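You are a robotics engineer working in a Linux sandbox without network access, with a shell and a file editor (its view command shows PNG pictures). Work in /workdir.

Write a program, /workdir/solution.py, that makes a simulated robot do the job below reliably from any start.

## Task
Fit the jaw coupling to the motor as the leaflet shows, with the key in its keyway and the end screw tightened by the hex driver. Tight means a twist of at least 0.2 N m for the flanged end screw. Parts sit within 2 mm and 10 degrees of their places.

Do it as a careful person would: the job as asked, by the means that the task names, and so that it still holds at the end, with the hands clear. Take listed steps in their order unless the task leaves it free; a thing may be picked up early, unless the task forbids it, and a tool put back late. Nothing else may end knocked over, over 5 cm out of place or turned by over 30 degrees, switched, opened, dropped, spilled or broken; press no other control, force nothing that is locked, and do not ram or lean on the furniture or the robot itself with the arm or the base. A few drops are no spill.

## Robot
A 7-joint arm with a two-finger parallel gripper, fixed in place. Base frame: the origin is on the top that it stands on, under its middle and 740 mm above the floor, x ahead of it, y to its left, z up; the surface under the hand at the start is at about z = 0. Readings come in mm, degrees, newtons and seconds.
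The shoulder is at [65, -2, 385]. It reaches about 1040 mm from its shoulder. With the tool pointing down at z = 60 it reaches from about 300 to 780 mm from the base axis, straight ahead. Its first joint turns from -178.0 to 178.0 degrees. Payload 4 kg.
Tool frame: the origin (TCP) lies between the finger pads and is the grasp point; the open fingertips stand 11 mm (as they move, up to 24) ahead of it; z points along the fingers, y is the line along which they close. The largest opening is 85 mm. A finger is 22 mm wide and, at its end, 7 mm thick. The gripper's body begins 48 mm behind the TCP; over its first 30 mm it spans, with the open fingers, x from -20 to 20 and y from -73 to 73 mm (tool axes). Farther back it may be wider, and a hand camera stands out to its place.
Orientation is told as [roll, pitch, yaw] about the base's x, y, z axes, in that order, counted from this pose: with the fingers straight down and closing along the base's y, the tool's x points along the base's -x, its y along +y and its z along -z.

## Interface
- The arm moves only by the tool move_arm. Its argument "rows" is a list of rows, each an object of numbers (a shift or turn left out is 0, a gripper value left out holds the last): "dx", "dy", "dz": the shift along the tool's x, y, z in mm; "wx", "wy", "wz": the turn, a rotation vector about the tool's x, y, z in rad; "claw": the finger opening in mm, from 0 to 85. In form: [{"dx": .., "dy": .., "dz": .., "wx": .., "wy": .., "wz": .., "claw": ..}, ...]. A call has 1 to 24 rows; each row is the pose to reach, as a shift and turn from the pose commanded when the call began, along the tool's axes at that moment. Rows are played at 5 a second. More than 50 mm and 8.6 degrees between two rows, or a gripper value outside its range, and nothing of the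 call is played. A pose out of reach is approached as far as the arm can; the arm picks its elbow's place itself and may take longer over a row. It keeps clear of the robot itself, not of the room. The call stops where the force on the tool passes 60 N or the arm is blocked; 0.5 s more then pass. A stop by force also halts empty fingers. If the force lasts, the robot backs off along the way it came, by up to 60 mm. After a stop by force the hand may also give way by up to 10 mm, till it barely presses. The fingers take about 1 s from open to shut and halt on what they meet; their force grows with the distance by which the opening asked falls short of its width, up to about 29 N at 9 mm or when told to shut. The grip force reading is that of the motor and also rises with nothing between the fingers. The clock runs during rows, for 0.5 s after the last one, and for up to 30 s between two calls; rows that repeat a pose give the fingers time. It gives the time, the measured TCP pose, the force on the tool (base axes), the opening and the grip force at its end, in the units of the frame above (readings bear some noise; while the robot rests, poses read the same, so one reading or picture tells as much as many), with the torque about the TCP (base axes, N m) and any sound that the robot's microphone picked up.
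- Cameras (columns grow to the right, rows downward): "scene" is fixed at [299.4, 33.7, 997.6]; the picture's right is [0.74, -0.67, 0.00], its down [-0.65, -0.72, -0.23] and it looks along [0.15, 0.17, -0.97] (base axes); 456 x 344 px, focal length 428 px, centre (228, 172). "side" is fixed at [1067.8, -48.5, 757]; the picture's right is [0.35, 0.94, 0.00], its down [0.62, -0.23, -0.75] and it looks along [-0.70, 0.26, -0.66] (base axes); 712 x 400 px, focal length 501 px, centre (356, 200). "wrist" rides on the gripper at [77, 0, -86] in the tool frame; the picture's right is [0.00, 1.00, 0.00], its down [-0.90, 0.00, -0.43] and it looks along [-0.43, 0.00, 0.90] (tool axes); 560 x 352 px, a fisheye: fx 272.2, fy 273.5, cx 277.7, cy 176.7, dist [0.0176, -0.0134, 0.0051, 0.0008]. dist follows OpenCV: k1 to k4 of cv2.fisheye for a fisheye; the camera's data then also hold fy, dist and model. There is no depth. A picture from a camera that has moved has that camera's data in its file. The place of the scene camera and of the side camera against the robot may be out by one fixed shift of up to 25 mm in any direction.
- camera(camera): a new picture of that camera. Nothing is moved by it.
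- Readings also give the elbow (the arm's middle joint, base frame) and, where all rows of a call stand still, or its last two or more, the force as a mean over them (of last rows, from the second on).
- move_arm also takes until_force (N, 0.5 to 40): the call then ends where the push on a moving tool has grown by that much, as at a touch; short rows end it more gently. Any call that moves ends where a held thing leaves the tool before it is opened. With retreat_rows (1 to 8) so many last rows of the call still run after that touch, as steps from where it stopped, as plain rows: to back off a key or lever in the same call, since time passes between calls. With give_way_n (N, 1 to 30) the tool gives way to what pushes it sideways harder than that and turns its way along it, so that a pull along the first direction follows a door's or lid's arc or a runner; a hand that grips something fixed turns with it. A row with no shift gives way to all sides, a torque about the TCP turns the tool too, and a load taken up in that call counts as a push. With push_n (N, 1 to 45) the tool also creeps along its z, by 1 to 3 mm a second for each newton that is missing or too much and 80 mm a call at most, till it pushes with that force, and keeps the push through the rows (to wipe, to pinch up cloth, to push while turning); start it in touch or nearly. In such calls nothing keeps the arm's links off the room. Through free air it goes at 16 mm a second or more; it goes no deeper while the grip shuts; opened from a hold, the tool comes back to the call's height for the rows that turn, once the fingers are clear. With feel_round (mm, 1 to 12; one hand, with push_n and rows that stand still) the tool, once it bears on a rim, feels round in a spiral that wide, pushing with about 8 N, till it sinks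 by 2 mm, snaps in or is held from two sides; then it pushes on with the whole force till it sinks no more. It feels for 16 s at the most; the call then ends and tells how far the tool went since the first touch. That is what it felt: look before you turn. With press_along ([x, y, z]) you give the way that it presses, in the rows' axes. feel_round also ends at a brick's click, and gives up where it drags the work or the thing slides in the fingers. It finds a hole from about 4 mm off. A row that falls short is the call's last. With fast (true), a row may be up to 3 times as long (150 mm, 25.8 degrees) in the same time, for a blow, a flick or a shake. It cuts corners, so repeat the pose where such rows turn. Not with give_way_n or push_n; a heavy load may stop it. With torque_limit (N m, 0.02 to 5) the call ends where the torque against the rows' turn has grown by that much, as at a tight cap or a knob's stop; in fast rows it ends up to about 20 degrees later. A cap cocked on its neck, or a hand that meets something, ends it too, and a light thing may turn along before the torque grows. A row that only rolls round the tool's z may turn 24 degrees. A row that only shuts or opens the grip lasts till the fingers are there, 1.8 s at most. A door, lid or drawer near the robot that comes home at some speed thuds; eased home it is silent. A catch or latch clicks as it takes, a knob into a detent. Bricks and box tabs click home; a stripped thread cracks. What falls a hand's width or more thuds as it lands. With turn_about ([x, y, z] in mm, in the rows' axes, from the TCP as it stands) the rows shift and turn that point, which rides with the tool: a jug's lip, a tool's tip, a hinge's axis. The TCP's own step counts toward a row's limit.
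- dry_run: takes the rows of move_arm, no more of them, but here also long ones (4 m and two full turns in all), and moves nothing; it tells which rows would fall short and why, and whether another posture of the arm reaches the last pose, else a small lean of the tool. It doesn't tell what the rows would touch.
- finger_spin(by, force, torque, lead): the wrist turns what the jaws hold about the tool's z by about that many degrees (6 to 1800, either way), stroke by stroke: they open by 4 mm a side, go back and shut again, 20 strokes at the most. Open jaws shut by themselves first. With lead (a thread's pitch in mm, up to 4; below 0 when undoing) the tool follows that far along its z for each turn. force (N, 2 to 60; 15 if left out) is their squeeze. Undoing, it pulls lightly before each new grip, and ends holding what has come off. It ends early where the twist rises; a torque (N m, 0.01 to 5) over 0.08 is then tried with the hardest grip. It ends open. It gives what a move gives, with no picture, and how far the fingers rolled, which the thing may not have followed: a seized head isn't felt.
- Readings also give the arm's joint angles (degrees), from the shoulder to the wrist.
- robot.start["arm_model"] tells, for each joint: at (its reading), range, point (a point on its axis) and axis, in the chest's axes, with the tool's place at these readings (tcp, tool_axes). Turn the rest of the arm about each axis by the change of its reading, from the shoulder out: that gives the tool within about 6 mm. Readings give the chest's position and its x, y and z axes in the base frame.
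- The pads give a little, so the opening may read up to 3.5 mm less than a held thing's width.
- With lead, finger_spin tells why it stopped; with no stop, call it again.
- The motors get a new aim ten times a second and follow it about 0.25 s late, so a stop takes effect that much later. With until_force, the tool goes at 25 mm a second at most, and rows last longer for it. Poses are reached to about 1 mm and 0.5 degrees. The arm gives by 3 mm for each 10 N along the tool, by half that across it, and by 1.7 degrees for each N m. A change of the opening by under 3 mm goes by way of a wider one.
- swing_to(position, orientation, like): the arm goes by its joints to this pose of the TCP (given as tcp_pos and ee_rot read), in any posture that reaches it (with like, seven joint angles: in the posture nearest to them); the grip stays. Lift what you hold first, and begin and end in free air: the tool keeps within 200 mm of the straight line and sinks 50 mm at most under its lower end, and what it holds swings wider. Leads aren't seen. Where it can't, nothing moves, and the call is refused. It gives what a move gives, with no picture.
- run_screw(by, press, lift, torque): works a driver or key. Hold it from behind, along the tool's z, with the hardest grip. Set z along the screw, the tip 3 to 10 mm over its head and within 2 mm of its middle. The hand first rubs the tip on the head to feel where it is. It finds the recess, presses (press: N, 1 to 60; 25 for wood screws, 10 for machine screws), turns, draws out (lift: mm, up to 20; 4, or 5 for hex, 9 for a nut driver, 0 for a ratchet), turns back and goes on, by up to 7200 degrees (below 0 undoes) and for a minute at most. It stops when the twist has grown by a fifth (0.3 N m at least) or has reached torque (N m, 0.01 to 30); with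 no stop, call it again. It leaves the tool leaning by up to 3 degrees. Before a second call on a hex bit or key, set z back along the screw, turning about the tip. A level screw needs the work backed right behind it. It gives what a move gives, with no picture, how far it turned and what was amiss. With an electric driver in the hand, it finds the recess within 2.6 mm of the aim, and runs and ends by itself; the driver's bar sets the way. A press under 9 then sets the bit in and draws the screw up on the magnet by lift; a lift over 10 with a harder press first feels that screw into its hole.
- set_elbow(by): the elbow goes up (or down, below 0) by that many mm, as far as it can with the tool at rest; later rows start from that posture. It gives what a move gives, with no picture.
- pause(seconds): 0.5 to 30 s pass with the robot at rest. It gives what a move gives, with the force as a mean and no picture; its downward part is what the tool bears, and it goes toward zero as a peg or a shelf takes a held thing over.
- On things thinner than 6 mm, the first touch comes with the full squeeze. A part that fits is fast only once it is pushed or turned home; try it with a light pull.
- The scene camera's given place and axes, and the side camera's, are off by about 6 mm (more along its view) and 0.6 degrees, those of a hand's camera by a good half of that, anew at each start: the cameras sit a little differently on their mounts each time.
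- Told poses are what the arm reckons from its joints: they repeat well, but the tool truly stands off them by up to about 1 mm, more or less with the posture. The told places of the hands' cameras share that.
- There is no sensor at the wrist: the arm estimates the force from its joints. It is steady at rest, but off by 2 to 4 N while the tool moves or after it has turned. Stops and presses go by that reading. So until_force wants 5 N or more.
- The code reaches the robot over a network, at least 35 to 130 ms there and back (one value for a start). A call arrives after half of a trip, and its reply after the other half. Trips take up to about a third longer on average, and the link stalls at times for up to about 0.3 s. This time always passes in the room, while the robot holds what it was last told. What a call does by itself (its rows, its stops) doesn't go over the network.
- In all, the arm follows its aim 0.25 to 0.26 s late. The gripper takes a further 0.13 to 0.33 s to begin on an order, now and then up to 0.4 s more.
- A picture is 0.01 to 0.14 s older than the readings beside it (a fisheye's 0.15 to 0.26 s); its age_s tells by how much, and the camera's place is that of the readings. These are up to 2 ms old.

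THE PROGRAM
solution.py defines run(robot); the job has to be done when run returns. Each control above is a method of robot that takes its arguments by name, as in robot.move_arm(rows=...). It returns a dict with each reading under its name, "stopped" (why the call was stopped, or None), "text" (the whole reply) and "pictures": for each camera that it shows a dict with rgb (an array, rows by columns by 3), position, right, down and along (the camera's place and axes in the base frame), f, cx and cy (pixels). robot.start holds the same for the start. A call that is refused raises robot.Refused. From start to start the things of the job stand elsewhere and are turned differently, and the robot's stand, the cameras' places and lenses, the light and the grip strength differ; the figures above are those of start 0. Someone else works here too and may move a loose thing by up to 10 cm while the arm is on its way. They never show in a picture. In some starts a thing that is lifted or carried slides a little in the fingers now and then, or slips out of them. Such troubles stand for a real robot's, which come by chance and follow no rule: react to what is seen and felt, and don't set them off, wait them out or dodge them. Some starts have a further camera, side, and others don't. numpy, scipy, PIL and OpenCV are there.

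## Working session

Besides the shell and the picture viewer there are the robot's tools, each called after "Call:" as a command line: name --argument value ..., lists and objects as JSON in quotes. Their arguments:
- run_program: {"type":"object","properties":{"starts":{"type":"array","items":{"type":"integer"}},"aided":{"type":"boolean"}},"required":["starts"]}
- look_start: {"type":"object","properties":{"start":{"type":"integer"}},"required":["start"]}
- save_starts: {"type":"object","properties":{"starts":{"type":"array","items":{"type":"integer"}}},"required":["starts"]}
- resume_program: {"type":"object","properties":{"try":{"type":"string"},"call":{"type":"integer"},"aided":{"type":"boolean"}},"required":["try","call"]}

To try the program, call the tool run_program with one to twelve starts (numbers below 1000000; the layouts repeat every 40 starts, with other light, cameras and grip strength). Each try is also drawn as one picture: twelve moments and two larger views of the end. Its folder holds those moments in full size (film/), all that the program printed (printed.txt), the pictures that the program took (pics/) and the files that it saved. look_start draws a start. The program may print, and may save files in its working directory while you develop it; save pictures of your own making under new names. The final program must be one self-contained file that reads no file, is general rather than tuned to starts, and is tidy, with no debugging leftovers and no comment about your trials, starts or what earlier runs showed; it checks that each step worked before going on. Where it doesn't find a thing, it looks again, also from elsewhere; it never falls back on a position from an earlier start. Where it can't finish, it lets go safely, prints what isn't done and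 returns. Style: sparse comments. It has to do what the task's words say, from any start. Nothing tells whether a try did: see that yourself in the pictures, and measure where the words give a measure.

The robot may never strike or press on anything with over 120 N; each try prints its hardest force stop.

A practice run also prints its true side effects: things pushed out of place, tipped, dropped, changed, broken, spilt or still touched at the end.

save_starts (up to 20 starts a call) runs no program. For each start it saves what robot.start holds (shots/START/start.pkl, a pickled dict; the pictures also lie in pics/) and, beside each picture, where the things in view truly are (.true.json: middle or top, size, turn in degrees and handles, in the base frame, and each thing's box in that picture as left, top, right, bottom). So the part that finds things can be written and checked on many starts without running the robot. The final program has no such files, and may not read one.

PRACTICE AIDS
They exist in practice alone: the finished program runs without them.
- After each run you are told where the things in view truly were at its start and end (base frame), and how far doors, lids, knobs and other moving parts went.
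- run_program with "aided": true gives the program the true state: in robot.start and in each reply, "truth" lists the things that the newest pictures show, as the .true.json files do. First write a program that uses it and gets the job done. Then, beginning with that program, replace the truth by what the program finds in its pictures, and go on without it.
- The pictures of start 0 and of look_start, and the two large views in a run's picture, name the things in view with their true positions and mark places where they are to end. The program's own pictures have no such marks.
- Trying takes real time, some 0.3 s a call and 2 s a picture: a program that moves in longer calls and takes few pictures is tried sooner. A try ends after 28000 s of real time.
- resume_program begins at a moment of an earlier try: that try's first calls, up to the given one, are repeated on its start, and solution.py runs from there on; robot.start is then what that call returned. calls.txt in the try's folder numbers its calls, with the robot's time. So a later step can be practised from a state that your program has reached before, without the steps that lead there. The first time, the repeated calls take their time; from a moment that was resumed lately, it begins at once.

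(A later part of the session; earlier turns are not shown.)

```bash
cd /workdir/dev; cat src/7_*.py src/8_*.py
```

```text
# ---------------------------------------------------------------- picking up and putting down

def pose_for(T, hold):
    """The hand pose that brings a part, held so, to T."""
    pose = hand_pose(T @ inv(hold))
    pose[:3] += T[:3, 3] - (hand_frame(pose) @ hold)[:3, 3]
    return pose


def awkward(pose):
    return 0.012 * abs(to_polar(pose)[3]) + 0.05 * abs(pose[4])


def pinch_of(hold):
    """The point of a held part's axis that lies between the pads, in the part's own frame."""
    return Z * apply(inv(hold), 12 * Z)[2]


@dataclass
class Grasp:
    hold: np.ndarray  # the part's pose in the tool frame
    width: float
    opening: float
    merit: float


class Hands(Bench):
    taken = None   # the hold as last known for sure
    caution = 0.0  # more room for the hand after it has met something

    def grasps(self, part, grip, tilts, across=0):
        """The grasps of the part where it now is that the arm reaches and that touch nothing else."""
        T, (height, depth, width) = self.where[part.shape], grip
        if 20 < tilt_of(T) < 160:
            yaws = heading(T[:3, 2]) + np.array([0, 180]) + across
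        else:
            yaws = heading(T[:3, 0]) + 90 + np.array(part.faces)
        for yaw, tilt in product(yaws, tilts):
            pose = np.r_[apply(T, height * Z) - (fingertip(width) - depth) * hand_frame([0, 0, 0, yaw, tilt])[:3, 2], yaw, tilt]
            pose[2] += max(0, 0.9 - apply(hand_frame(pose), hand_shape(width).points)[:, 2].min())
            if reachable(pose) and reachable(raised(pose, 60)):
                for room, least in ((16, 7), (7, 1.5)):
                    gap = self.gap(pose, width + room, part.shape)
                    if gap > least + self.caution:
                        yield Grasp(inv(hand_frame(pose)) @ T, width, width + room, min(gap, 12) / 2 + room / 3 - awkward(pose))
                        break

    def can_reach(self, pose, width):
        path = self.route(in_reach(raised(pose, 60)), width)
        return path is not None and self.arm.can_follow(path + [pose])

    def follow(self, part, views):
        """Corrects the part's pose from the views; False if the newest shows that it has been moved."""
        old, others = self.where[part.shape], self.others(part.shape)
        spot = apply(old, part.shape.middle)
        for some, half in ((views[-1:], 130), (views, 50))[:len(views)]:
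            seen = locate(part, some, spot, half, others, tilt_of(old))
            if seen is None or norm(apply(seen, part.shape.middle) - spot) > 8:
                return False
        self.where[part.shape] = like(part, seen, old)
        return angle_between(self.where[part.shape][:3, 2], old[:3, 2]) < 25

    def grip(self, part, grasp):
        """Closes on the part, watching it on the way down. False if it is no longer to be had that way."""
        def goal(height):
            return raised(pose_for(self.where[part.shape], grasp.hold), height)

        views, others = [], self.others(part.shape)
        for height in (120, 60):
            self.travel(goal(height), grasp.opening)
            views.append(self.arm.look())
            if not self.follow(part, views):
                self.lose(part, self.where[part.shape])
                return False
            if not reachable(goal(0)) or self.gap(goal(0), grasp.opening, part.shape) < 0:
                return False
        self.arm.move(goal(55), 0.7)
        touched = self.arm.feel(goal(0), 12, step=5)
        views.append(self.arm.look())
        T = self.where[part.shape] = refine(part, views, self.where[part.shape], others)
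        before, now = (agreement(part.shape, [v], T[None], others)[0] for v in views[1:])
        if not touched and now > 0.5 * before:
            self.arm.move(goal(0), 0.3)
            if self.close_on(part, grasp.width):
                return True
            self.arm.claw(grasp.opening)
        self.caution += 3 * touched
        self.lose(part, T)
        self.arm.rise(60)
        return False

    def close_on(self, part, width):
        self.arm.claw(0)
        if abs(self.arm.width - width) > 2.5:
            return False
        self.held, self.held_width, self.caution = part, self.arm.width, 0.0
        self.hold = self.taken = inv(self.arm.T) @ self.where.pop(part.shape)
        self.hold[1, 3] -= apply(self.hold, pinch_of(self.hold))[1]
        return True

    def lift(self, by):
        self.arm.rise(by)
        self.check_hold()

    def inspect_hold(self):
        """Looks how the part sits in the fingers now, and whether it has slid or turned; gives the picture."""
        view = self.arm.look()
        self.check_hold()
        part, others, taken = self.held, self.others(), view.hand @ self.taken
        large = part in (MOTOR_HUB, PUMP_HUB, COUPLING_SPIDER)
        axes = upright(*apply(taken, pinch_of(self.taken)), self.arm.pose[3])

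        def moved(x):
            return axes @ nudge(np.r_[x[:5], 0]) @ inv(axes) @ taken @ turn(Z, x[5])

        def value(x):
            return agreement(part.shape, [view], moved(x)[None], others)[0]

        def fitted(start, spread):
            return start + fit(part.shape, [view], lambda x, v: moved(start + x), spread, others=others)

        x = fitted(np.zeros(6), [0.6, 0.3, 0.4, 0.01, 0.7, 2 if large else 0.01])
        if large:
            grid = np.array([(a, 0, 0, 0, b, 0) for a, b in product((0, -0.8, 0.8, -1.6, 1.6), (0, -2, 2, -4, 4, -7, 7, -10, 10))], float)
            poses, drops = np.array([moved(g) for g in grid]), np.arange(0, 24, 0.5)
            values = np.array([agreement(part.shape, [view], shift(z=-d) @ poses, others) for d in drops])
            drop, best = np.unravel_index((values - 0.004 * norm(grid * [3, 0, 0, 0, 1, 0], axis=1)).argmax(), values.shape)
            spins = np.arange(-60, 60, 2) if part is PUMP_HUB else np.arange(-20, 21, 2)
            for start in (x, grid[best] - [0, 0, drops[drop], 0, 0, 0]):
                other = fitted(max((np.r_[start[:5], spin] for spin in spins), key=value), [0.7, 0.4, 0.8, 0.01, 1.5, 2])
                if value(other) > value(x) + 0.06:
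                    x, self.taken = other, inv(view.hand) @ moved(other)
        self.hold = inv(view.hand) @ moved(x)
        return view

    def let_go(self, ease):
        part, self.held = self.held, None
        self.where[part.shape] = self.arm.T @ self.hold
        self.arm.claw(min(self.arm.width + ease, 85))
        self.arm.rest()

    def free_spots(self, near, *left_out):
        plan = self.open_wood
        out = norm(plan.xy - SHOULDER[:2], axis=-1)
        spots = sorted(plan.xy[(plan.ring('wood', 0, 0, 70) > 0.9) & (out > 320) & (out < 650)][::3], key=lambda xy: norm(xy - near[:2]))
        return list(islice((xy for xy in spots if clearance(ELBOW_ROOM, upright(*xy), self.others(*left_out)) > 5), 0, 60, 12))

    def placings(self, part, T, hold, spots):
        """The ways to put down a part that is at T and held so, each with its merit; the more upright the better."""
        tilt, lean = hand_pose(T @ inv(hold))[4], tilt_of(T)
        for change in {0, *(round(side * (lean - rest)) for rest in (0, 90, 180) for side in (1, -1))}:
            ends = hand_frame([0, 0, 0, 0, tilt + change]) @ hold
            if part in REVERSIBLE and tilt_of(ends) > 135:
                upward = 180 - tilt_of(ends)
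            else:
                upward = tilt_of(ends)
            if abs(tilt + change) < 59 and (change == 0 or min(abs(upward - rest) for rest in (0, *part.fallen)) < 3):
                for xy, yaw in product(spots, range(0, 360, 30)):
                    goal = upright(*xy, 0, yaw) @ grounded(part.shape, ends)
                    pose = pose_for(goal, hold)
                    if reachable(pose) and reachable(raised(pose, 30)):
                        yield 20 * (upward < 3) - upward / 9 - awkward(pose) - norm(xy - T[:2, 3]) / 200, goal

    def set_aside(self, part):
        """Moves a part that is out of reach, hemmed in or fallen to a free spot, standing if that can be done."""
        T, (height, depth, width) = self.where[part.shape], part.grip
        grips = [(15.7, 3, 24) if part is END_SCREW else (height - 3 * (part is SHAFT_KEY), depth, width)]
        tilts, grasps = (0, -12, 12, -22, 22, -32, 32), []
        if tilt_of(T) > 20:
            tilts = (0, -15, 15, -30, 30, -45, 45, -55, 55)
            if part is SHAFT_KEY:
                grips = [(h, 4, 6) for h in (-2, 5, 12, 19, 26)]
                grasps += self.grasps(part, (12, 4, 24), (0, -20, 20), across=90)
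        for grip in grips:
            grasps += self.grasps(part, grip, tilts)
        spots = self.free_spots(T[:3, 3], part.shape)
        plans = [(g.merit + merit - 0.1 * abs(pinch_of(g.hold)[2] - part.shape.middle[2]), g, goal)
                 for g in sorted(grasps, key=lambda g: -g.merit)[:60] for merit, goal in self.placings(part, T, g.hold, spots)]
        useless = set()
        for _, grasp, goal in sorted(plans, key=lambda p: -p[0]):
            if id(grasp) in useless or self.gap(pose_for(goal, grasp.hold), grasp.width + 12, part.shape) < 10:
                continue
            if self.can_reach(pose_for(T, grasp.hold), grasp.opening):
                if self.grip(part, grasp):
                    self.lift(25)
                    self.put_down(goal)
                return
            useless.add(id(grasp))
        raise Trouble(f'the {part.name} lies where the hand cannot take it')

    def put_down(self, T):
        part = self.held
        self.travel(raised(pose_for(T, self.hold), 20))
        self.inspect_hold()
        self.arm.move(raised(pose_for(T, self.hold), 4), 0.4)
        for _ in range(3):
            self.arm.feel(raised(pose_for(T, self.hold), -2.5), 6, step=0.7)
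            if (self.arm.T @ self.hold)[2, 3] < T[2, 3] + 1.5:
                break
        self.let_go(12)
        self.where[part.shape] = reversed_pose(part.shape, T) if part in REVERSIBLE and tilt_of(T) > 135 else T
        self.arm.rise(60)

    def lay_down(self):
        """Puts what the hand holds on a free spot of the bench."""
        self.lift(30)
        part, T = self.held, self.arm.T @ self.hold
        ways = sorted(self.placings(part, T, self.hold, self.free_spots(T[:3, 3])), key=lambda way: -way[0])
        goal = next((goal for _, goal in ways if self.gap(pose_for(goal, self.hold), self.held_width + 12) > 10), None)
        if goal is None:
            raise Trouble(f'there is no place to put the {part.name} down')
        self.put_down(goal)

    def fetch(self, part, merit, tilts=(0,)):
        """Ends with the part in the hand, by the grasp that merit(hold) rates best; it gives None for a useless one."""
        for _ in range(9):
            if part.shape not in self.where:
                self.search(part)
            T = self.where[part.shape]
            rated = [(g.merit + m, g) for g in self.grasps(part, part.grip, tilts) if (m := merit(g.hold)) is not None]
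            grasp = next((g for _, g in sorted(rated, key=lambda r: -r[0])[:12] if self.can_reach(pose_for(T, g.hold), g.opening)), None)
            if grasp is None:
                self.set_aside(part)
            elif self.grip(part, grasp):
                return
        raise Trouble(f'the {part.name} could not be picked up')


# ---------------------------------------------------------------- fitting the parts

NUDGES = [(0, 0), (0, 0), (0.7, 0), (-0.7, 0), (0, 0.7), (0, -0.7), (1.4, 0), (-1.4, 0), (0.8, 1.2), (-0.8, -1.2)]


class Fitter(Hands):
    def motor_in(self, view):
        """The motor's pose as this view has it, which takes up the arm's own error in this posture."""
        T = self.where[MOTOR]
        others = self.others(MOTOR) + ([(self.held.shape, view.hand @ self.hold)] if self.held else [])
        return slid(T, *fit(MOTOR, [view], lambda x, v: slid(T, *x), [1.5, 1.5, 0.4, 1], others=others))

    def best_seat(self, part, hold):
        """The merit and the turn of the best way to seat a part that is held so."""
        best = (None, None)
        spins = np.arange(0, 360, part.period) if part.period else np.arange(0, 360, 30) - hand_pose(inv(hold))[3]
        for spin in spins if tilt_of(hold) > 160 else ():
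            pose = pose_for(self.where[MOTOR] @ upright(0, part.seat[0], part.release, spin), hold)
            if reachable(pose) and reachable(raised(pose, 60)):
                merit = 2 * min(self.gap(pose, part.grip[2] + part.ease, part.shape), 1.5) - awkward(pose)
                if best[0] is None or merit > best[0]:
                    best = merit, spin
        return best

    def insert(self, part):
        spin, motor = self.best_seat(part, self.hold)[1], self.where[MOTOR]
        if spin is None:
            self.lay_down()
            raise Trouble(f'the {part.name} sits askew in the fingers')

        def at(z, aside=(0, 0)):
            pose = pose_for(motor @ upright(0, part.seat[0], z, spin), self.hold)
            return pose + np.r_[rotated(aside, pose[3]), 0, 0, 0]

        self.travel(at(part.entry + 30))
        motor = self.motor_in(self.inspect_hold())
        for aside in NUDGES:
            self.arm.move(at(part.entry + 4), 0.4)
            motor = self.motor_in(self.inspect_hold())
            self.arm.move(at(part.entry + 2, aside), 0.2)
            for _ in range(2):
                self.arm.feel(at(part.release - 3 * (part.release == part.seat[1]), aside), 7, step=1.2)
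                self.check_hold()
                foot = (self.arm.T @ self.hold)[2, 3] - motor[2, 3]
                if foot < part.release + 2:
                    self.let_go(part.ease)
                    self.where[part.shape] = self.where[MOTOR] @ upright(0, *part.seat, spin)
                    self.arm.rise(45)
                    return
                if foot > part.entry - 2:
                    break
            self.lift(part.entry + 4 - min(foot, part.entry))
        self.lay_down()
        raise Trouble(f'the {part.name} does not go into its place')

    def offset_of(self, part):
        """How far above its seat the part stands on the motor, how far it is turned, and how well that fits."""
        self.arm.claw(70)
        views = [self.arm.look()]
        self.arm.move(in_reach(self.arm.pose + np.r_[55 * radial(self.arm.pose[3]), 0, 0]))
        views.append(self.arm.look())
        seat = inv(self.where[MOTOR]) @ self.where[part.shape]
        motors = {id(v): self.motor_in(v) for v in views}
        others = self.others(part.shape)

        def place(x, v):
            return motors[id(v)] @ slid(seat, 0, 0, x[1], x[0])

        def value(x):
            return np.mean([agreement(part.shape, [v], place(x, v)[None], others)[0] for v in views])

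        turns = (0, -6, 6, -12, 12) if part.period > 90 else (0,)
        rough = np.array(max(product(np.arange(-2, 20.0), turns), key=value))
        x = rough + fit(part.shape, views, lambda x, v: place(rough + x, v), [1, 3 if part.period else 0.01], (2, 1.5, 1.2), others)
        return x[0], x[1], value(x)

    def take_again(self, part, T):
        """Takes a part that stands wrong on the motor by the grasp that put it there."""
        self.where[part.shape] = T
        pose = pose_for(T, self.hold)
        self.travel(raised(pose, 30), part.grip[2] + part.ease)
        self.arm.feel(pose, 8)
        if not self.close_on(part, part.grip[2]):
            self.arm.claw(part.grip[2] + part.ease)
            self.arm.rise(45)
            self.lose(part, T)

    def mount(self, part):
        if not self.held:
            self.fetch(part, lambda hold: self.best_seat(part, hold)[0])
        self.lift(40)
        self.inspect_hold()
        self.insert(part)
        above, askew, match = self.offset_of(part)
        if above > (4 if part in (SHAFT_KEY, END_SCREW) else 1.5) or abs(askew) > (2.5 if part is MOTOR_HUB else 7) or match < 0.3:
            self.take_again(part, slid(self.where[part.shape], 0, 0, askew, above))
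            raise Trouble(f'the {part.name} is not in its place')
```

```bash
cd /workdir/dev; cat src/9_*.py; cat debug.py
```

```text
# ---------------------------------------------------------------- the hex driver

HEAD, SOCKET, HEAD_HOME = 22.5, 3.7, 152.5
MOTOR_TOP, STAND_TOP, TUBE_TOP = 116.1, 12.0, 34.0


class Job(Fitter):
    entered = None  # where, and at which yaw, the tip last went into the socket

    def tip(self):
        return (self.arm.T @ self.hold)[:3, 3]

    def head(self):
        return apply(self.where[SCREW], HEAD * Z)

    def driver_at(self, tip, yaw, hold=None):
        """The hand pose at that yaw that holds the driver upright with its tip there."""
        hold = self.hold if hold is None else hold
        return pose_for(upright(*tip, yaw - hand_pose(inv(hold))[3]), hold)

    def driver_tilt(self, hold=None):
        return self.driver_at((0, 0, 0), 0, hold)[4]

    def twist(self, angle, push=6):
        tip, yaw = self.tip(), self.arm.pose[3]
        turns = np.linspace(0, angle, int(abs(angle) / 7) + 2)[1:]
        self.arm.play([self.driver_at(tip, yaw + a) for a in turns], push_n=push, press_along=(-self.arm.T[2, :3]).tolist())
        self.check_hold()

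    def fit_lean(self, view, T):
        """Sets the hold from the picture, for a driver whose tip is known to be where T has it."""
        lean = fit(DRIVER, [view], lambda x, v: T @ turn([*x, 0], 1), [0.7, 0.7], (8, 5, 3, 2, 1.5), self.others())
        self.hold = self.taken = inv(view.hand) @ T @ turn([*lean, 0], 1)

    def sight_tip(self):
        """Finds the end of the shank in a new picture, its height being known; gives the picture."""
        view = self.arm.look()
        self.check_hold()
        T = view.hand @ self.hold
        axes = upright(*apply(T, pinch_of(self.hold)), self.arm.pose[3])
        leans = np.array(sorted(product(np.arange(-1.5, 1.6, 0.25), np.arange(-10, 10.1, 0.25)), key=norm))
        poses = np.array([axes @ turn([*lean, 0], 1) @ inv(axes) @ T for lean in leans])
        ends = agreement(DRIVER_TIP, [view], poses) - agreement(DRIVER_TIP, [view], poses @ shift(z=-12))
        T = poses[(ends - 0.015 * norm(leans * [3, 1], axis=1)).argmax()]
        self.fit_lean(view, slid(T, *fit(DRIVER_TIP, [view], lambda x, v: slid(T, *x), [1, 1])))
        return view

    def touch(self, point, yaw, above):
        """Feels down from above the point; gives the height at which the tip meets something."""
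        self.arm.move(self.driver_at(point + above * Z, yaw), 0.5)
        heights = []
        for step in (2, 0.6, 0.6, 0.6):
            if not self.arm.feel(self.driver_at(point - 15 * Z, yaw), 6, step):
                raise Trouble('the tip of the driver finds nothing to touch')
            heights.append(self.tip()[2])
            self.lift(2.5)
            if len(heights) > 1 and abs(heights[-1] - heights[-2]) < 1:
                break
        return heights[-1]

    def gauge(self, point, yaw, clear):
        """Sets the tip down on a level spot of known height, then sights it that far above; gives the picture."""
        self.travel(self.driver_at(point + (clear + 25) * Z, yaw))
        self.sight_tip()
        self.hold = self.hold @ shift(z=point[2] - self.touch(point, yaw, 25))
        self.arm.move(self.driver_at(point + clear * Z, yaw))
        return self.sight_tip()

    def draw_out(self):
        """Lifts the tip out of the socket, easing it to and fro if it binds."""
        goal = self.tip()[2] + SOCKET + 5
        for angle in (7, -14, 14, -7, 0):
            bound = self.arm.feel(raised(self.arm.pose, goal - self.tip()[2]), 8, step=3)
            self.check_hold()
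            if self.tip()[2] > goal - 3:
                return
            if bound:
                self.twist(angle, 1)
        raise Trouble('the driver sticks in the socket')

    def enter(self, head, yaw):
        """Sets the tip down over the socket and turns till it drops in; False if it does not."""
        def inside():
            return self.tip()[2] < head[2] - SOCKET + 1.3

        self.arm.move(self.driver_at(head + 2.5 * Z, yaw), 0.25)
        self.arm.feel(self.driver_at(head - 6.5 * Z, yaw), 6, step=0.9)
        if not inside():
            any(self.twist(-22, 5) or inside() for _ in range(3))
            self.twist(10, 4)
        if inside():
            self.entered = (head + self.tip()) / 2, yaw
            return True
        self.draw_out()
        return False

    def engage(self, yaw):
        """Finds the tip and the socket anew, by sight and by touch, and sets the one into the other."""
        axis, side = self.where[MOTOR][:3, 3], radial(yaw + 90)
        head = self.motor_in(self.gauge(axis + 38 * side + MOTOR_TOP * Z, yaw, 52))[:3, 3]
        self.arm.move(self.driver_at(head + 168 * Z, yaw))
        head[2] = self.touch(np.r_[head[:2], self.head()[2]] + 3.7 * side, yaw, 7)
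        self.where[SCREW][2, 3] = head[2] - HEAD
        if not any(self.enter(head + np.r_[rotated(aside, yaw), 0], yaw) for aside in NUDGES[1:]):
            raise Trouble('the driver does not find the socket')

    def swivel(self, tilt):
        """Turns the hand about the lightly held handle, while the socket keeps the tip in place."""
        driver, start = self.arm.T @ self.hold, self.arm.pose
        pivot = pinch_of(self.hold) + 2 * Z
        in_hand, fixed = apply(self.hold, pivot), apply(driver, pivot)
        tilts = np.linspace(start[4], tilt, int(abs(tilt - start[4]) / 3) + 2)[1:]
        self.arm.claw(self.held_width - 4)
        self.arm.play([np.r_[fixed - apply(hand_frame([0, 0, 0, start[3], t]), in_hand), start[3], t] for t in tilts])
        self.arm.claw(0)
        self.fit_lean(self.arm.look(), driver)
        self.arm.move(self.driver_at(self.tip(), self.arm.pose[3]), 0.7)

    def good_yaw(self, tilt):
        """The yaw over the screw with the most room to turn either way, for a hand that leans by that much."""
        hold = inv(hand_frame([0, 0, 106, 0, tilt]) @ shift(z=-9))
        yaws = heading(self.head() - SHOULDER) + 180 + np.arange(-160, 161, 10)
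        poses = [self.driver_at(self.head(), yaw, hold) for yaw in yaws]
        ok = np.array([reachable(raised(p, -40)) and reachable(raised(p, 40)) and self.gap(p, 32) > 20 for p in poses])
        return yaws[(np.convolve(ok, np.hanning(17), 'same') * ok).argmax()] + 20

    def stroke(self):
        """Turns the screw as far as the wrist goes. True once it is so tight that the facets of the handle push the pads apart."""
        rises = 0
        while rises < 2 and to_polar(self.arm.pose)[3] > -105:
            width = self.arm.width
            self.twist(-10 if rises else -40)
            rises += self.arm.width > width + 0.25
        self.twist(14, 3)
        self.where[SCREW][2, 3] = self.tip()[2] + SOCKET - HEAD
        return rises == 2

    def turn_back(self):
        """Draws the driver out and sets it in again, a whole number of flats further back."""
        head = self.tip() + SOCKET * Z
        self.draw_out()
        start, back = self.arm.pose[3], 60 * ((148 - to_polar(self.arm.pose)[3]) // 60)
        if abs(wrap(start + back - self.entered[1])) < 70:
            head[:2] = self.entered[0][:2]
        self.arm.play([self.driver_at(head + 5 * Z, start + a) for a in np.linspace(0, back, int(back / 7.5) + 2)[1:]])
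        self.check_hold()
        if not self.enter(head, start + back):
            self.engage(start + back)

    def take_driver(self):
        if not self.held:
            self.fetch(HEX_DRIVER, lambda hold: 0.0 if -11 < self.driver_tilt(hold) < 46 else None, (0, -10, 10, 16, 22, 28, 34, 40, -46, -52))
            self.lift(50)

    def tighten(self):
        self.take_driver()
        self.engage(self.good_yaw(self.driver_tilt()))
        if abs(self.driver_tilt()) > 3:
            self.swivel(0)
        for _ in range(20):
            if self.stroke():
                self.draw_out()
                if self.head()[2] > HEAD_HOME + 1.5:
                    raise Trouble('the end screw stops short of its seat')
                return
            self.turn_back()
        raise Trouble('the end screw does not get tight')

    def yaw_at_stand(self, tilt):
        """The best yaw for setting the driver into its stand with a hand that leans by that much, or None."""
        pinch = apply(self.where[STAND], 110 * Z)
        poses = sorted((np.r_[apply(hand_frame([*pinch, yaw, tilt]), -9 * Z), yaw, tilt] for yaw in range(0, 360, 5)), key=awkward)
        return next((p[3] for p in poses if reachable(p) and reachable(raised(p, 50)) and self.gap(p, 40) > 10), None)

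    def put_back(self):
        self.take_driver()
        if self.yaw_at_stand(self.driver_tilt()) is None:
            tilts = [t for t in range(0, 45, 4) if all(self.yaw_at_stand(t + d) is not None for d in (-3, 3))]
            if not tilts:
                raise Trouble('the stand is out of reach')
            self.engage(self.good_yaw(tilts[0]))
            self.swivel(tilts[0])
            self.draw_out()
        yaw, stand = self.yaw_at_stand(self.driver_tilt()), self.where[STAND]
        if yaw is None:
            raise Trouble('the driver sits askew in the fingers')
        side = radial(yaw + 90) * (-1 if radial(yaw + 90) @ stand[:3, 0] > 0 else 1)
        view = self.gauge(stand[:3, 3] + 17 * side + STAND_TOP * Z, yaw, 30)
        others = self.others(STAND) + [(DRIVER, view.hand @ self.hold)]
        tube = apply(slid(stand, *fit(STAND, [view], lambda x, v: slid(stand, *x), [1.5, 1.5, 0.5], others=others)), TUBE_TOP * Z)
        for aside in NUDGES[1:]:
            point = tube + np.r_[rotated(1.3 * np.array(aside), yaw), 0]
            self.arm.move(self.driver_at(np.r_[point[:2], max(self.tip()[2], TUBE_TOP + 3)], yaw), 0.5)
            self.arm.move(self.driver_at(point + 3 * Z, yaw), 0.3)
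            for _ in range(3):
                self.arm.feel(self.driver_at(point - 33 * Z, yaw), 7, step=2)
                if not 9 < self.tip()[2] < TUBE_TOP - 4:
                    break
            self.check_hold()
            if self.tip()[2] < 9:
                self.let_go(12)
                self.arm.rise(65)
                return
            self.lift(TUBE_TOP + 5 - self.tip()[2])
        raise Trouble('the driver does not go back into its stand')

    def insist(self, step, *arguments):
        for attempt in range(5):
            try:
                return step(*arguments)
            except Trouble as trouble:
                if attempt == 4:
                    raise
                print(f'Trying again: {trouble}.')
                if not self.held:
                    self.arm.rise(45)


def run(robot):
    job = Job(robot)
    job.survey()
    for part in (MOTOR_HUB, SHAFT_KEY, END_SCREW):
        job.insist(job.mount, part)
    job.insist(job.tighten)
    job.insist(job.put_back)
    for part in (COUPLING_SPIDER, PUMP_HUB):
        job.insist(job.mount, part)
    job.arm.rise(80)


# ---- development logging
import pickle,builtins,traceback,functools
np.set_printoptions(precision=2,suppress=True,linewidth=200)
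OUT=open('dbg.txt','w'); LOG=[]; STATE={'truth':{},'calls':0,'t':0,'ctx':[]}
def dbg(*a): builtins.print('%4d %5.0f'%(STATE['calls'],STATE['t']),'  '*len(STATE['ctx']),*a,file=OUT,flush=True)
TRUE={'motor hub':('motor hub',19.5),'key':('shaft key',12),'end screw':('flanged end screw',11.25),'spider':('coupling spider',7.5),'pump hub':('pump hub',19.5),'hex driver':('hex driver',67)}
class Spy:
    def __init__(s,r): s._r=r; s.start=r.start; s.Refused=r.Refused
    def __getattr__(s,n):
        f=getattr(s._r,n)
        def g(**k):
            r=f(**k); STATE['calls']+=1; STATE['t']=r.get('t',STATE['t'])
            if n=='camera':
                STATE['truth']={t['name']:t for t in r.get('truth') or []}; STATE['pic']=r['pictures']['wrist']
            if r.get('stopped') and 'as much as was asked' not in r['stopped']: dbg('STOP',n,r['stopped'][:150],r.get('tcp_pos'),r.get('ft_force'),r.get('width'))
            if n=='dry_run' and 'row' in str(r.get('would fall short')): dbg('DRY',r['text'][:130])
            for key in r:
                if 'sound' in key or 'heard' in key: dbg('SOUND',key,r[key])
            return r
        return g
def err(part,T):
    n,h=TRUE[part.name]; t=STATE['truth'].get(n)
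    if not t or T is None: return '-'
    d=apply(T,[0,0,h])-t['centre']; d=turn(Z,-JOB.arm.pose[3])[:3,:3]@d
    return 'err%s yaw%.0f tilt %.0f/%s'%(d.round(1),wrap(heading(T[:3,0])-t['yaw'],part.period) if part.period else 0,angle_between(T[:3,2],Z),t['tilt'])
def short(x):
    if isinstance(x,Part): return x.name
    if isinstance(x,Grasp): return 'grasp(%s w%d o%d)'%(to_polar(pose_for(JOB.where[x.part.shape],x.hold)).round() if hasattr(x,'part') else '',x.width,x.opening)
    if isinstance(x,np.ndarray): return str(x[:3,3].round(1))+' y%.0f'%heading(x[:3,0]) if x.shape==(4,4) else str(x.round(1))
    if isinstance(x,(list,tuple)): return '('+','.join(short(i) for i in x)+')'
    if isinstance(x,float): return '%.2f'%x
    if isinstance(x,View): return 'v'
    return '' if callable(x) else str(x)
def trace(cls,name,after=None,enter=False):
    if not hasattr(cls,name): return
    f=getattr(cls,name)
    def g(self,*a,**k):
        if enter: dbg(name,*map(short,a))
        STATE['ctx'].append(name+':'+next((p.name for p in a if isinstance(p,Part)),''))
        try: r=f(self,*a,**k)
        except Trouble as e:
            STATE['ctx'].pop()
            if not hasattr(e,'seen'): e.seen=1; dbg('TROUBLE in',name,e)
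            raise
        STATE['ctx'].pop()
        if after: dbg('<'+name,after(self,r,*a))
        return r
    setattr(cls,name,g)
_look=Arm.look
def look(self):
    v=_look(self)
    LOG.append(dict(ctx=list(STATE['ctx']),pic=STATE['pic'],T=self.T.copy(),w=self.width,truth=STATE['truth'],mount=self.mount.copy(),call=STATE['calls'],
        where={n:JOB.where[s].copy() for n,s in globals().items() if isinstance(s,Shape) and s in JOB.where},held=JOB.held and JOB.held.name,hold=None if JOB.hold is None else JOB.hold.copy()))
    return v
Arm.look=look
trace(Job,'survey',lambda s,r:'mount %s motor %s '%(s.arm.mount,short(s.where[MOTOR]))+' '.join('%s %s;'%(p.name,short(s.where.get(p.shape))) for p in (*PARTS,HEX_DRIVER)))
trace(Job,'mount',None,True)
for n in ('set_aside','search','put_down','tighten','put_back','swivel','run_down','insert','engage','take_again','lay_down','turn_back'): trace(Job,n,None,True)
trace(Job,'grip',lambda s,r,p,g:'%s polar %s w %.1f/%d'%(r,to_polar(s.arm.pose).round(),s.arm.width,g.opening))
trace(Job,'follow',lambda s,r,p,v:'#%d %s %s'%(len(LOG)-1,r,err(p,s.where.get(p.shape))))
trace(Job,'inspect_hold',lambda s,r,*a:'#%d hold %s pitch %.1f %s a%.2f'%(len(LOG)-1,s.hold[:3,3],np.degrees(np.arctan2(s.hold[0,2],-s.hold[2,2])),err(s.held,s.arm.T@s.hold),agreement(s.held.shape,[r],(r.hand@s.hold)[None],s.others())[0]))
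trace(Job,'motor_in',lambda s,r,v:turn(Z,-s.arm.pose[3])[:3,:3]@(r-s.where[MOTOR])[:3,3] if s.held else '')
trace(Job,'twist',lambda s,r,*a:'%s tip %s rel %.0f w %.1f t7 %.2f F %s'%(a,s.tip(),to_polar(s.arm.pose)[3],s.arm.width,s.arm.twist,s.arm.force))
trace(Job,'enter',lambda s,r,h,y:'%s head %s tip %s'%(r,h,s.tip()))
trace(Job,'offset_of',lambda s,r,p:short(r)+' '+str([(t['centre'],t['yaw'],t['tilt']) for k,t in STATE['truth'].items() if k==TRUE[p.name][0]]))
trace(Job,'swivel',lambda s,r,t:'tilt %.1f hold %s %s'%(s.driver_tilt(),s.hold[:3,3],err(s.held,s.arm.T@s.hold)))
trace(Job,'touch',lambda s,r,p,*a:'%.1f for %.1f'%(r,p[2]))
trace(Job,'examine',lambda s,r,p,*a:'#%d %s %s'%(len(LOG)-1,r,err(p,s.where.get(p.shape))))
trace(Arm,'feel',lambda s,r,p,*a:'%s left %s foot %s F %s'%(r,(s.pose-p)[:3],(s.T@JOB.hold)[2,3].round(1) if JOB.held else '',s.force))
_init=Job.__init__
def init(self,robot):
    global JOB; JOB=self; _init(self,robot)
Job.__init__=init
_run=run
def run(robot):
    try: _run(Spy(robot))
    except Exception as e: dbg(traceback.format_exc()); builtins.print('ENDED',repr(e))
    finally: pickle.dump(LOG,open('log.pkl','wb'))
trace(Job,'sight_tip',lambda s,r,*a:'#%d hold %s %s'%(len(LOG)-1,s.hold[:3,3],err(s.held,s.arm.T@s.hold)))
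```

Call:
run_program --starts '[33,0,8,23,39,1,3,4]' --aided true

```text
start 33: the program ran to its end; ended at 566 s after 498 calls; force stops 0; side effects: none; picture: runs/026_start33/film.png
truly, at the start (base frame, mm): motor hub middle [655.0, 373.0, 20.0], turned 103.0 degrees; coupling spider middle [641.0, 69.0, 8.0], turned 173.0 degrees; pump hub middle [687.0, 288.0, 20.0], turned -135.0 degrees; flanged end screw middle [476.0, 86.0, 11.0], turned 7.0 degrees; hex driver middle [292.0, 2.0, 71.0], turned -131.0 degrees
truly, at the end (base frame, mm): motor hub middle [537.0, 169.0, 139.0], turned -138.0 degrees; coupling spider middle [641.0, 69.0, 8.0], turned 173.0 degrees; pump hub middle [687.0, 288.0, 20.0], turned -135.0 degrees; flanged end screw middle [537.0, 170.0, 147.0], turned 30.0 degrees; hex driver middle [175.0, 237.0, 12.0], turned 89.0 degrees; parts block middle [327.0, 45.0, 17.0], turned -132.0 degrees
Trying again: the arm does not get to its goal.
Trying again: the arm does not get to its goal.
Trying again: the hex driver slipped out of the fingers.
Trying again: the hex driver is not to be seen.
ENDED Trouble('the hex driver is not to be seen')

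start 0: the program ran to its end; ended at 944 s after 681 calls; force stops 0; side effects: none; picture: runs/026_start0/film.png
truly, at the start (base frame, mm): motor hub middle [679.0, 181.0, 20.0], turned -7.0 degrees; shaft key middle [606.0, 124.0, 12.0], turned -127.0 degrees; coupling spider middle [467.0, 309.0, 8.0], turned -19.0 degrees; pump hub middle [265.0, 246.0, 20.0], turned -143.0 degrees; flanged end screw middle [749.0, 365.0, 11.0], turned -80.0 degrees; leaflet middle [440.0, 540.0, 133.0], turned -5.0 degrees
truly, at the end (base frame, mm): motor hub middle [550.0, 210.0, 139.0], turned 0.0 degrees; shaft key middle [550.0, 201.0, 131.0], turned -91.0 degrees; coupling spider middle [550.0, 211.0, 152.0], turned -121.0 degrees; pump hub middle [551.0, 211.0, 165.0], turned -121.0 degrees; flanged end screw middle [550.0, 210.0, 141.0], turned -125.0 degrees; hex driver middle [866.0, 217.0, 71.0], turned 9.0 degrees; leaflet middle [440.0, 540.0, 133.0], turned -5.0 degrees; parts block middle [810.0, 232.0, 17.0], turned -15.0 degrees
Trying again: the way is blocked.
Trying again: the way is blocked.
Trying again: the way is blocked.
Trying again: the way is blocked.
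Trying again: the pump hub is not in its place.

start 8: the program ran to its end; ended at 989 s after 882 calls; force stops 0; side effects: none; picture: runs/026_start8/film.png
truly, at the start (base frame, mm): motor hub middle [338.0, 281.0, 20.0], turned 106.0 degrees; shaft key middle [590.0, -182.0, 3.0], turned 12.0 degrees; coupling spider middle [378.0, 54.0, 8.0], turned 167.0 degrees; pump hub middle [547.0, 28.0, 20.0], turned 0.0 degrees; flanged end screw middle [513.0, -275.0, 11.0], turned 167.0 degrees; hex driver middle [696.0, -173.0, 71.0], turned -15.0 degrees; parts block middle [643.0, -158.0, 17.0], turned -15.0 degrees
truly, at the end (base frame, mm): motor hub middle [466.0, -99.0, 139.0], turned -45.0 degrees; shaft key middle [460.0, -106.0, 131.0], turned -135.0 degrees; coupling spider middle [378.0, 54.0, 8.0], turned 167.0 degrees; pump hub middle [547.0, 28.0, 20.0], turned 0.0 degrees; flanged end screw middle [467.0, -99.0, 147.0], turned -135.0 degrees; hex driver middle [696.0, -173.0, 71.0], turned -15.0 degrees; parts block middle [643.0, -158.0, 17.0], turned -15.0 degrees; leaflet middle [628.0, 181.0, 133.0], turned -45.0 degrees
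Trying again: the hex driver could not be picked up.
Trying again: the hex driver could not be picked up.
Trying again: the hex driver could not be picked up.
Trying again: the hex driver could not be picked up.
ENDED Trouble('the hex driver could not be picked up')

start 23: the program ran to its end; ended at 897 s after 673 calls; force stops 0; side effects: none; picture: runs/026_start23/film.png
truly, at the start (base frame, mm): motor hub middle [838.0, 147.0, 20.0], turned -115.0 degrees; shaft key middle [349.0, 179.0, 12.0], turned 150.0 degrees; coupling spider middle [643.0, 102.0, 8.0], turned -158.0 degrees; pump hub middle [477.0, -12.0, 20.0], turned -109.0 degrees; flanged end screw middle [301.0, 338.0, 11.0], turned -119.0 degrees; hex driver middle [271.0, 61.0, 71.0], turned -165.0 degrees; leaflet middle [561.0, -208.0, 133.0], turned 179.0 degrees; parts block middle [324.0, 76.0, 17.0], turned -165.0 degrees
truly, at the end (base frame, mm): motor hub middle [500.0, 140.0, 139.0], turned -179.0 degrees; shaft key middle [500.0, 149.0, 131.0], turned 94.0 degrees; coupling spider middle [500.0, 141.0, 152.0], turned -120.0 degrees; pump hub middle [501.0, 141.0, 165.0], turned -60.0 degrees; flanged end screw middle [500.0, 140.0, 141.0], turned 160.0 degrees; hex driver middle [272.0, 61.0, 71.0], turned -90.0 degrees; parts block middle [324.0, 76.0, 17.0], turned -164.0 degrees; leaflet middle [561.0, -208.0, 133.0], turned 179.0 degrees
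Trying again: the motor hub slipped out of the fingers.
Trying again: the pump hub slipped out of the fingers.

start 39: the program ran to its end; ended at 1187 s after 1192 calls; force stops 0; side effects: none; picture: runs/026_start39/film.png
truly, at the start (base frame, mm): motor hub middle [493.0, 372.0, 20.0], turned 147.0 degrees; shaft key middle [516.0, 71.0, 3.0], turned -44.0 degrees; coupling spider middle [757.0, 363.0, 8.0], turned 171.0 degrees; pump hub middle [727.0, 234.0, 20.0], turned -76.0 degrees; flanged end screw middle [411.0, 195.0, 11.0], turned -159.0 degrees; hex driver middle [417.0, -51.0, 71.0], turned -126.0 degrees
truly, at the end (base frame, mm): motor hub middle [537.0, 241.0, 139.0], turned -135.0 degrees; shaft key middle [366.0, 111.0, 3.0], turned 120.0 degrees; coupling spider middle [757.0, 363.0, 8.0], turned 171.0 degrees; pump hub middle [727.0, 234.0, 20.0], turned -76.0 degrees; flanged end screw middle [411.0, 195.0, 11.0], turned -159.0 degrees; parts block middle [450.0, -7.0, 17.0], turned -126.0 degrees; hex driver middle [417.0, -51.0, 71.0], turned -126.0 degrees; leaflet middle [689.0, -35.0, 133.0], turned -138.0 degrees
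Trying again: the motor hub slipped out of the fingers.
Trying again: the key could not be picked up.
Trying again: the key could not be picked up.
Trying again: the key slipped out of the fingers.
Trying again: the key could not be picked up.
ENDED Trouble('the key could not be picked up')

start 1: the program ran to its end; ended at 709 s after 534 calls; force stops 0; side effects: none; picture: runs/026_start1/film.png
truly, at the start (base frame, mm): motor hub middle [490.0, 357.0, 20.0], turned -122.0 degrees; coupling spider middle [557.0, 72.0, 8.0], turned 120.0 degrees; pump hub middle [641.0, 296.0, 20.0], turned 10.0 degrees; flanged end screw middle [350.0, 51.0, 11.0], turned 10.0 degrees; hex driver middle [193.0, 109.0, 71.0], turned -160.0 degrees
truly, at the end (base frame, mm): motor hub middle [467.0, 170.0, 139.0], turned -135.0 degrees; coupling spider middle [467.0, 170.0, 152.0], turned 165.0 degrees; pump hub middle [467.0, 170.0, 165.0], turned -15.0 degrees; flanged end screw middle [467.0, 170.0, 141.0], turned 56.0 degrees; hex driver middle [192.0, 110.0, 71.0], turned -119.0 degrees; parts block middle [245.0, 129.0, 17.0], turned -160.0 degrees; leaflet middle [712.0, -25.0, 133.0], turned -128.0 degrees

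start 3: the program ran to its end; ended at 796 s after 638 calls; force stops 0; side effects: none; picture: runs/026_start3/film.png
truly, at the start (base frame, mm): motor hub middle [686.0, 221.0, 20.0], turned -139.0 degrees; shaft key middle [541.0, 14.0, 12.0], turned 15.0 degrees; coupling spider middle [382.0, 134.0, 8.0], turned 83.0 degrees; pump hub middle [419.0, 279.0, 20.0], turned 52.0 degrees; flanged end screw middle [449.0, 0.0, 11.0], turned 71.0 degrees; lid middle [495.0, -467.0, 153.0], turned -120.0 degrees; penetrating oil can middle [495.0, -467.0, 81.0], turned -120.0 degrees; hex driver middle [396.0, 0.0, 71.0], turned -145.0 degrees
truly, at the end (base frame, mm): motor hub middle [538.0, 170.0, 139.0], turned -135.0 degrees; coupling spider middle [538.0, 170.0, 152.0], turned 45.0 degrees; pump hub middle [538.0, 169.0, 165.0], turned -15.0 degrees; flanged end screw middle [537.0, 170.0, 141.0], turned 110.0 degrees; hex driver middle [397.0, -1.0, 71.0], turned -41.0 degrees; parts block middle [442.0, 31.0, 17.0], turned -145.0 degrees; leaflet middle [755.0, -26.0, 133.0], turned -138.0 degrees
Trying again: the pump hub slipped out of the fingers.

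start 4: the program ran to its end; ended at 175 s after 145 calls; force stops 0; side effects: none; picture: runs/026_start4/film.png
truly, at the start (base frame, mm): motor hub middle [331.0, 406.0, 20.0], turned 173.0 degrees; coupling spider middle [117.0, 580.0, 8.0], turned -113.0 degrees; pump hub middle [77.0, 432.0, 20.0], turned -167.0 degrees; flanged end screw middle [408.0, 657.0, 11.0], turned -72.0 degrees
truly, at the end (base frame, mm): motor hub middle [240.0, 538.0, 139.0], turned 45.0 degrees; coupling spider middle [117.0, 580.0, 8.0], turned -113.0 degrees; pump hub middle [77.0, 432.0, 20.0], turned -167.0 degrees; flanged end screw middle [408.0, 657.0, 11.0], turned -72.0 degrees
Trying again: the end screw lies where the hand cannot take it.
Trying again: the end screw lies where the hand cannot take it.
Trying again: the end screw lies where the hand cannot take it.
Trying again: the end screw lies where the hand cannot take it.
ENDED Trouble('the end screw lies where the hand cannot take it')
```

```bash
cd /workdir/dev; cat d.sh; ./d.sh 026_start33 "tighten" 200 190 | grep -v "motor_in" | head -110
```

```text
#!/bin/sh
# d.sh run from-pattern count
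grep -v "motor_in $\|^ *File\|^    [ a-z~^]*[(~^.=]\|^Traceback\|^$" /workdir/runs/$1/dbg.txt | sed -n "/$2/,\$p" | sed 's/  */ /g' | cut -c1-${4:-150} | head -${3:-60}
 190 227 tighten
 194 230 <follow #38 True err[-0.4 -0.5 0. ] yaw0 tilt 0/0
 197 233 <follow #39 True err[-0. -0.7 0. ] yaw0 tilt 0/0
 199 237 <feel False left [-0.32 -0.08 -0.73] foot F [-0.4 0.3 -0.8]
 206 243 <grip True polar [234. 1. 120. -1. 10.] w 23.7/39
 207 244 engage 129.57
 210 248 <sight_tip #41 hold [ 29.74 0.28 111.39] err[-3.8 -0.6 31.7] yaw0 tilt 7/1
 214 251 TROUBLE in touch the arm does not get to its goal
 214 251 tighten
 214 251 engage 129.57
 219 256 <sight_tip #42 hold [ 27.08 1.78 112.17] err[-7.5 -0.9 30.5] yaw0 tilt 2/10
 223 260 TROUBLE in touch the arm does not get to its goal
 223 260 tighten
 223 260 engage 129.57
 226 262 <sight_tip #43 hold [ 24.52 2.43 112.89] err[-7.2 -1. 29.4] yaw0 tilt 3/11
 231 267 <feel True left [ 2.65 -1.04 42.41] foot 143.5 F [0. 0.3 1.4]
 233 270 <feel True left [ 2.95 -0.54 42.31] foot 143.4 F [-0.2 -1. 1.2]
 234 271 <touch 143.4 for 116.1
 237 273 <sight_tip #44 hold [ 11.39 5.13 143.12] err[ 2.1 -0.9 2.6] yaw0 tilt 9/11
 242 278 <feel True left [ 0.44 0.06 17.9 ] foot 161.1 F [ 0.2 -0.1 0.6]
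 244 282 <feel True left [ 0.24 0.16 17.5 ] foot 160.7 F [-0.2 1. -0.4]
 245 283 <touch 160.7 for 158.2
 250 288 <feel True left [-0.02 0. 5.96] foot 160.2 F [0.8 0. 0.2]
 251 290 <twist (-22, 5) tip [537.35 169.58 157.13] rel -92 w 23.0 t7 -0.04 F [ 0.6 -1. 1.9]
 252 290 <twist (10, 4) tip [537.43 169.44 157. ] rel -82 w 23.0 t7 -0.05 F [ 0.7 -0.2 2.1]
 252 290 <enter True head [537.85 169.52 160.74] tip [537.43 169.44 157. ]
 252 290 swivel 0
 258 296 <swivel tilt -0.5 hold [ -3.4 6.37 143.38] err[ 3.1 -0.5 1.7] yaw0 tilt 4/4
 259 298 <twist (-40,) tip [537.18 169.62 156.61] rel -121 w 23.0 t7 -0.24 F [ 0.8 -2.1 5.8]
 260 299 <twist (14, 3) tip [536.88 169.53 156.67] rel -107 w 23.0 t7 -0.22 F [ 2.3 -0.2 1.8]
 260 299 turn_back
 261 300 <feel False left [ 0.4 -0.9 -1.2] foot 164.2 F [0.2 0.1 0.4]
 268 313 <feel True left [-0.77 0.02 4.62] foot 158.5 F [-0.4 -1.3 1. ]
 269 315 <twist (-22, 5) tip [536.32 170.09 158.59] rel 110 w 23.0 t7 0.11 F [-1.4 -1. 3.6]
 270 316 <twist (-22, 5) tip [536.57 170.18 158.39] rel 88 w 23.0 t7 0.16 F [-2.1 -1.7 3.4]
 271 317 <twist (-22, 5) tip [536.56 170.04 158.28] rel 65 w 23.0 t7 0.41 F [-2.7 -2. 4.3]
 272 318 <twist (10, 4) tip [536.62 171.59 158.43] rel 75 w 23.0 t7 0.16 F [-1.9 -0.1 3.8]
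 273 320 <feel False left [ 0.2 -1.2 -1.8] foot 165.3 F [-1. -0.6 0.4]
 273 320 <enter False head [536.88 169.53 160.37] tip [535.33 170.26 165.26]
 273 320 engage -28.30
 276 323 <sight_tip #46 hold [ -2.93 7.78 143.37] err[1.2 3.1 5.8] yaw0 tilt 4/3
 279 328 <feel True left [-0. 0.17 21.5 ] foot 122.6 F [ 1.1 -1. -0.5]
 281 332 <feel True left [-0.1 0.17 21.6 ] foot 122.7 F [-1.2 0.2 1.8]
 282 332 <touch 122.7 for 116.1
 285 334 <sight_tip #47 hold [ -4.81 4.9 150.12] err[ 2.1 1.1 -1.1] yaw0 tilt 3/2
 291 341 <feel True left [-0.62 0.37 12.43] foot 157.8 F [-0.7 -0.4 1.8]
 293 344 <feel True left [-0.42 0.47 12.33] foot 157.7 F [ 1. -0.7 0.9]
 294 345 <touch 157.7 for 160.4
 299 350 <feel True left [-0.67 -0.27 6.7 ] foot 157.9 F [ 0.2 -0.2 2.7]
 300 352 <twist (-22, 5) tip [537.56 169.22 157.74] rel 111 w 23.0 t7 0.00 F [-0.7 -0.3 4.4]
 301 353 <twist (-22, 5) tip [537.05 169.03 157.71] rel 88 w 23.0 t7 0.21 F [-1.8 -0.1 3.4]
 302 354 <twist (-22, 5) tip [537.2 168.71 157.5 ] rel 66 w 23.0 t7 0.24 F [-1.2 -1.1 3.5]
 303 355 <twist (10, 4) tip [537.4 169.49 157.6 ] rel 76 w 23.0 t7 0.24 F [-1.2 0.7 3.7]
 304 356 <feel False left [-1.1 -0.2 -1.8] foot 164.5 F [-0.1 -1.3 -0.4]
 304 356 <enter False head [537.22 169.85 157.71] tip [536.33 169.04 164.5 ]
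 309 363 <feel True left [0.22 0.56 6.5 ] foot 157.7 F [ 0.9 -0.2 0.9]
 310 364 <twist (-22, 5) tip [538.36 169.27 157.81] rel 110 w 23.0 t7 0.14 F [-0.5 0. 4.4]
 311 366 <twist (-22, 5) tip [538.21 169.38 157.62] rel 88 w 23.0 t7 0.26 F [-1.9 -1.6 6.1]
 312 367 <twist (-22, 5) tip [537.84 169.33 157.48] rel 66 w 23.0 t7 0.48 F [-1.9 -0.6 4.2]
 313 368 <twist (10, 4) tip [538.39 170.33 157.65] rel 76 w 23.0 t7 0.35 F [-1.6 1.2 2.7]
 314 369 <feel False left [ 0.5 0.7 -1.1] foot 165.2 F [ 0.2 1. -1.3]
 314 369 <enter False head [537.84 169.51 157.71] tip [536.07 170.22 165.16]
 319 376 <feel True left [0.05 0.3 6.5 ] foot 157.7 F [0.4 0.9 0.4]
 320 377 <twist (-22, 5) tip [538.03 169.67 157.44] rel 110 w 23.0 t7 0.25 F [ 0.4 -0.7 3.7]
 321 378 <twist (-22, 5) tip [537.83 169.11 157.59] rel 88 w 23.0 t7 0.30 F [-1.5 0.1 3.4]
 322 380 <twist (-22, 5) tip [538.22 169.68 157.72] rel 66 w 23.0 t7 0.44 F [-1.6 -1.2 4.3]
 323 381 <twist (10, 4) tip [538.42 170.58 157.4 ] rel 76 w 23.0 t7 0.34 F [-0.6 0.2 5.5]
 324 382 <feel False left [-1.1 -0.5 -2.5] foot 163.6 F [-1.3 -1. -0.7]
 324 382 <enter False head [536.6 170.18 157.71] tip [537.61 169.85 163.61]
 329 388 <feel True left [-1.2 -0.19 10.1 ] foot 161.3 F [1. 0.8 1. ]
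 330 389 TROUBLE in twist the hex driver slipped out of the fingers
 331 390 tighten
 331 390 search hex driver
 333 396 SOUND heard thud, thud, thud, thud
 344 408 <examine #50 False -
 388 453 <examine #61 False -
 421 487 TROUBLE in search the hex driver is not to be seen
 422 488 tighten
 422 488 search hex driver
 434 504 <examine #72 False -
 498 566 TROUBLE in search the hex driver is not to be seen
 498 566 Traceback (most recent call last):
 try: _run(Spy(robot))
 try: r=f(self,*a,**k)
 try: r=f(self,*a,**k)
 raise Trouble(f'the {part.name} is not to be seen')
<run_path>.Trouble: the hex driver is not to be seen
```

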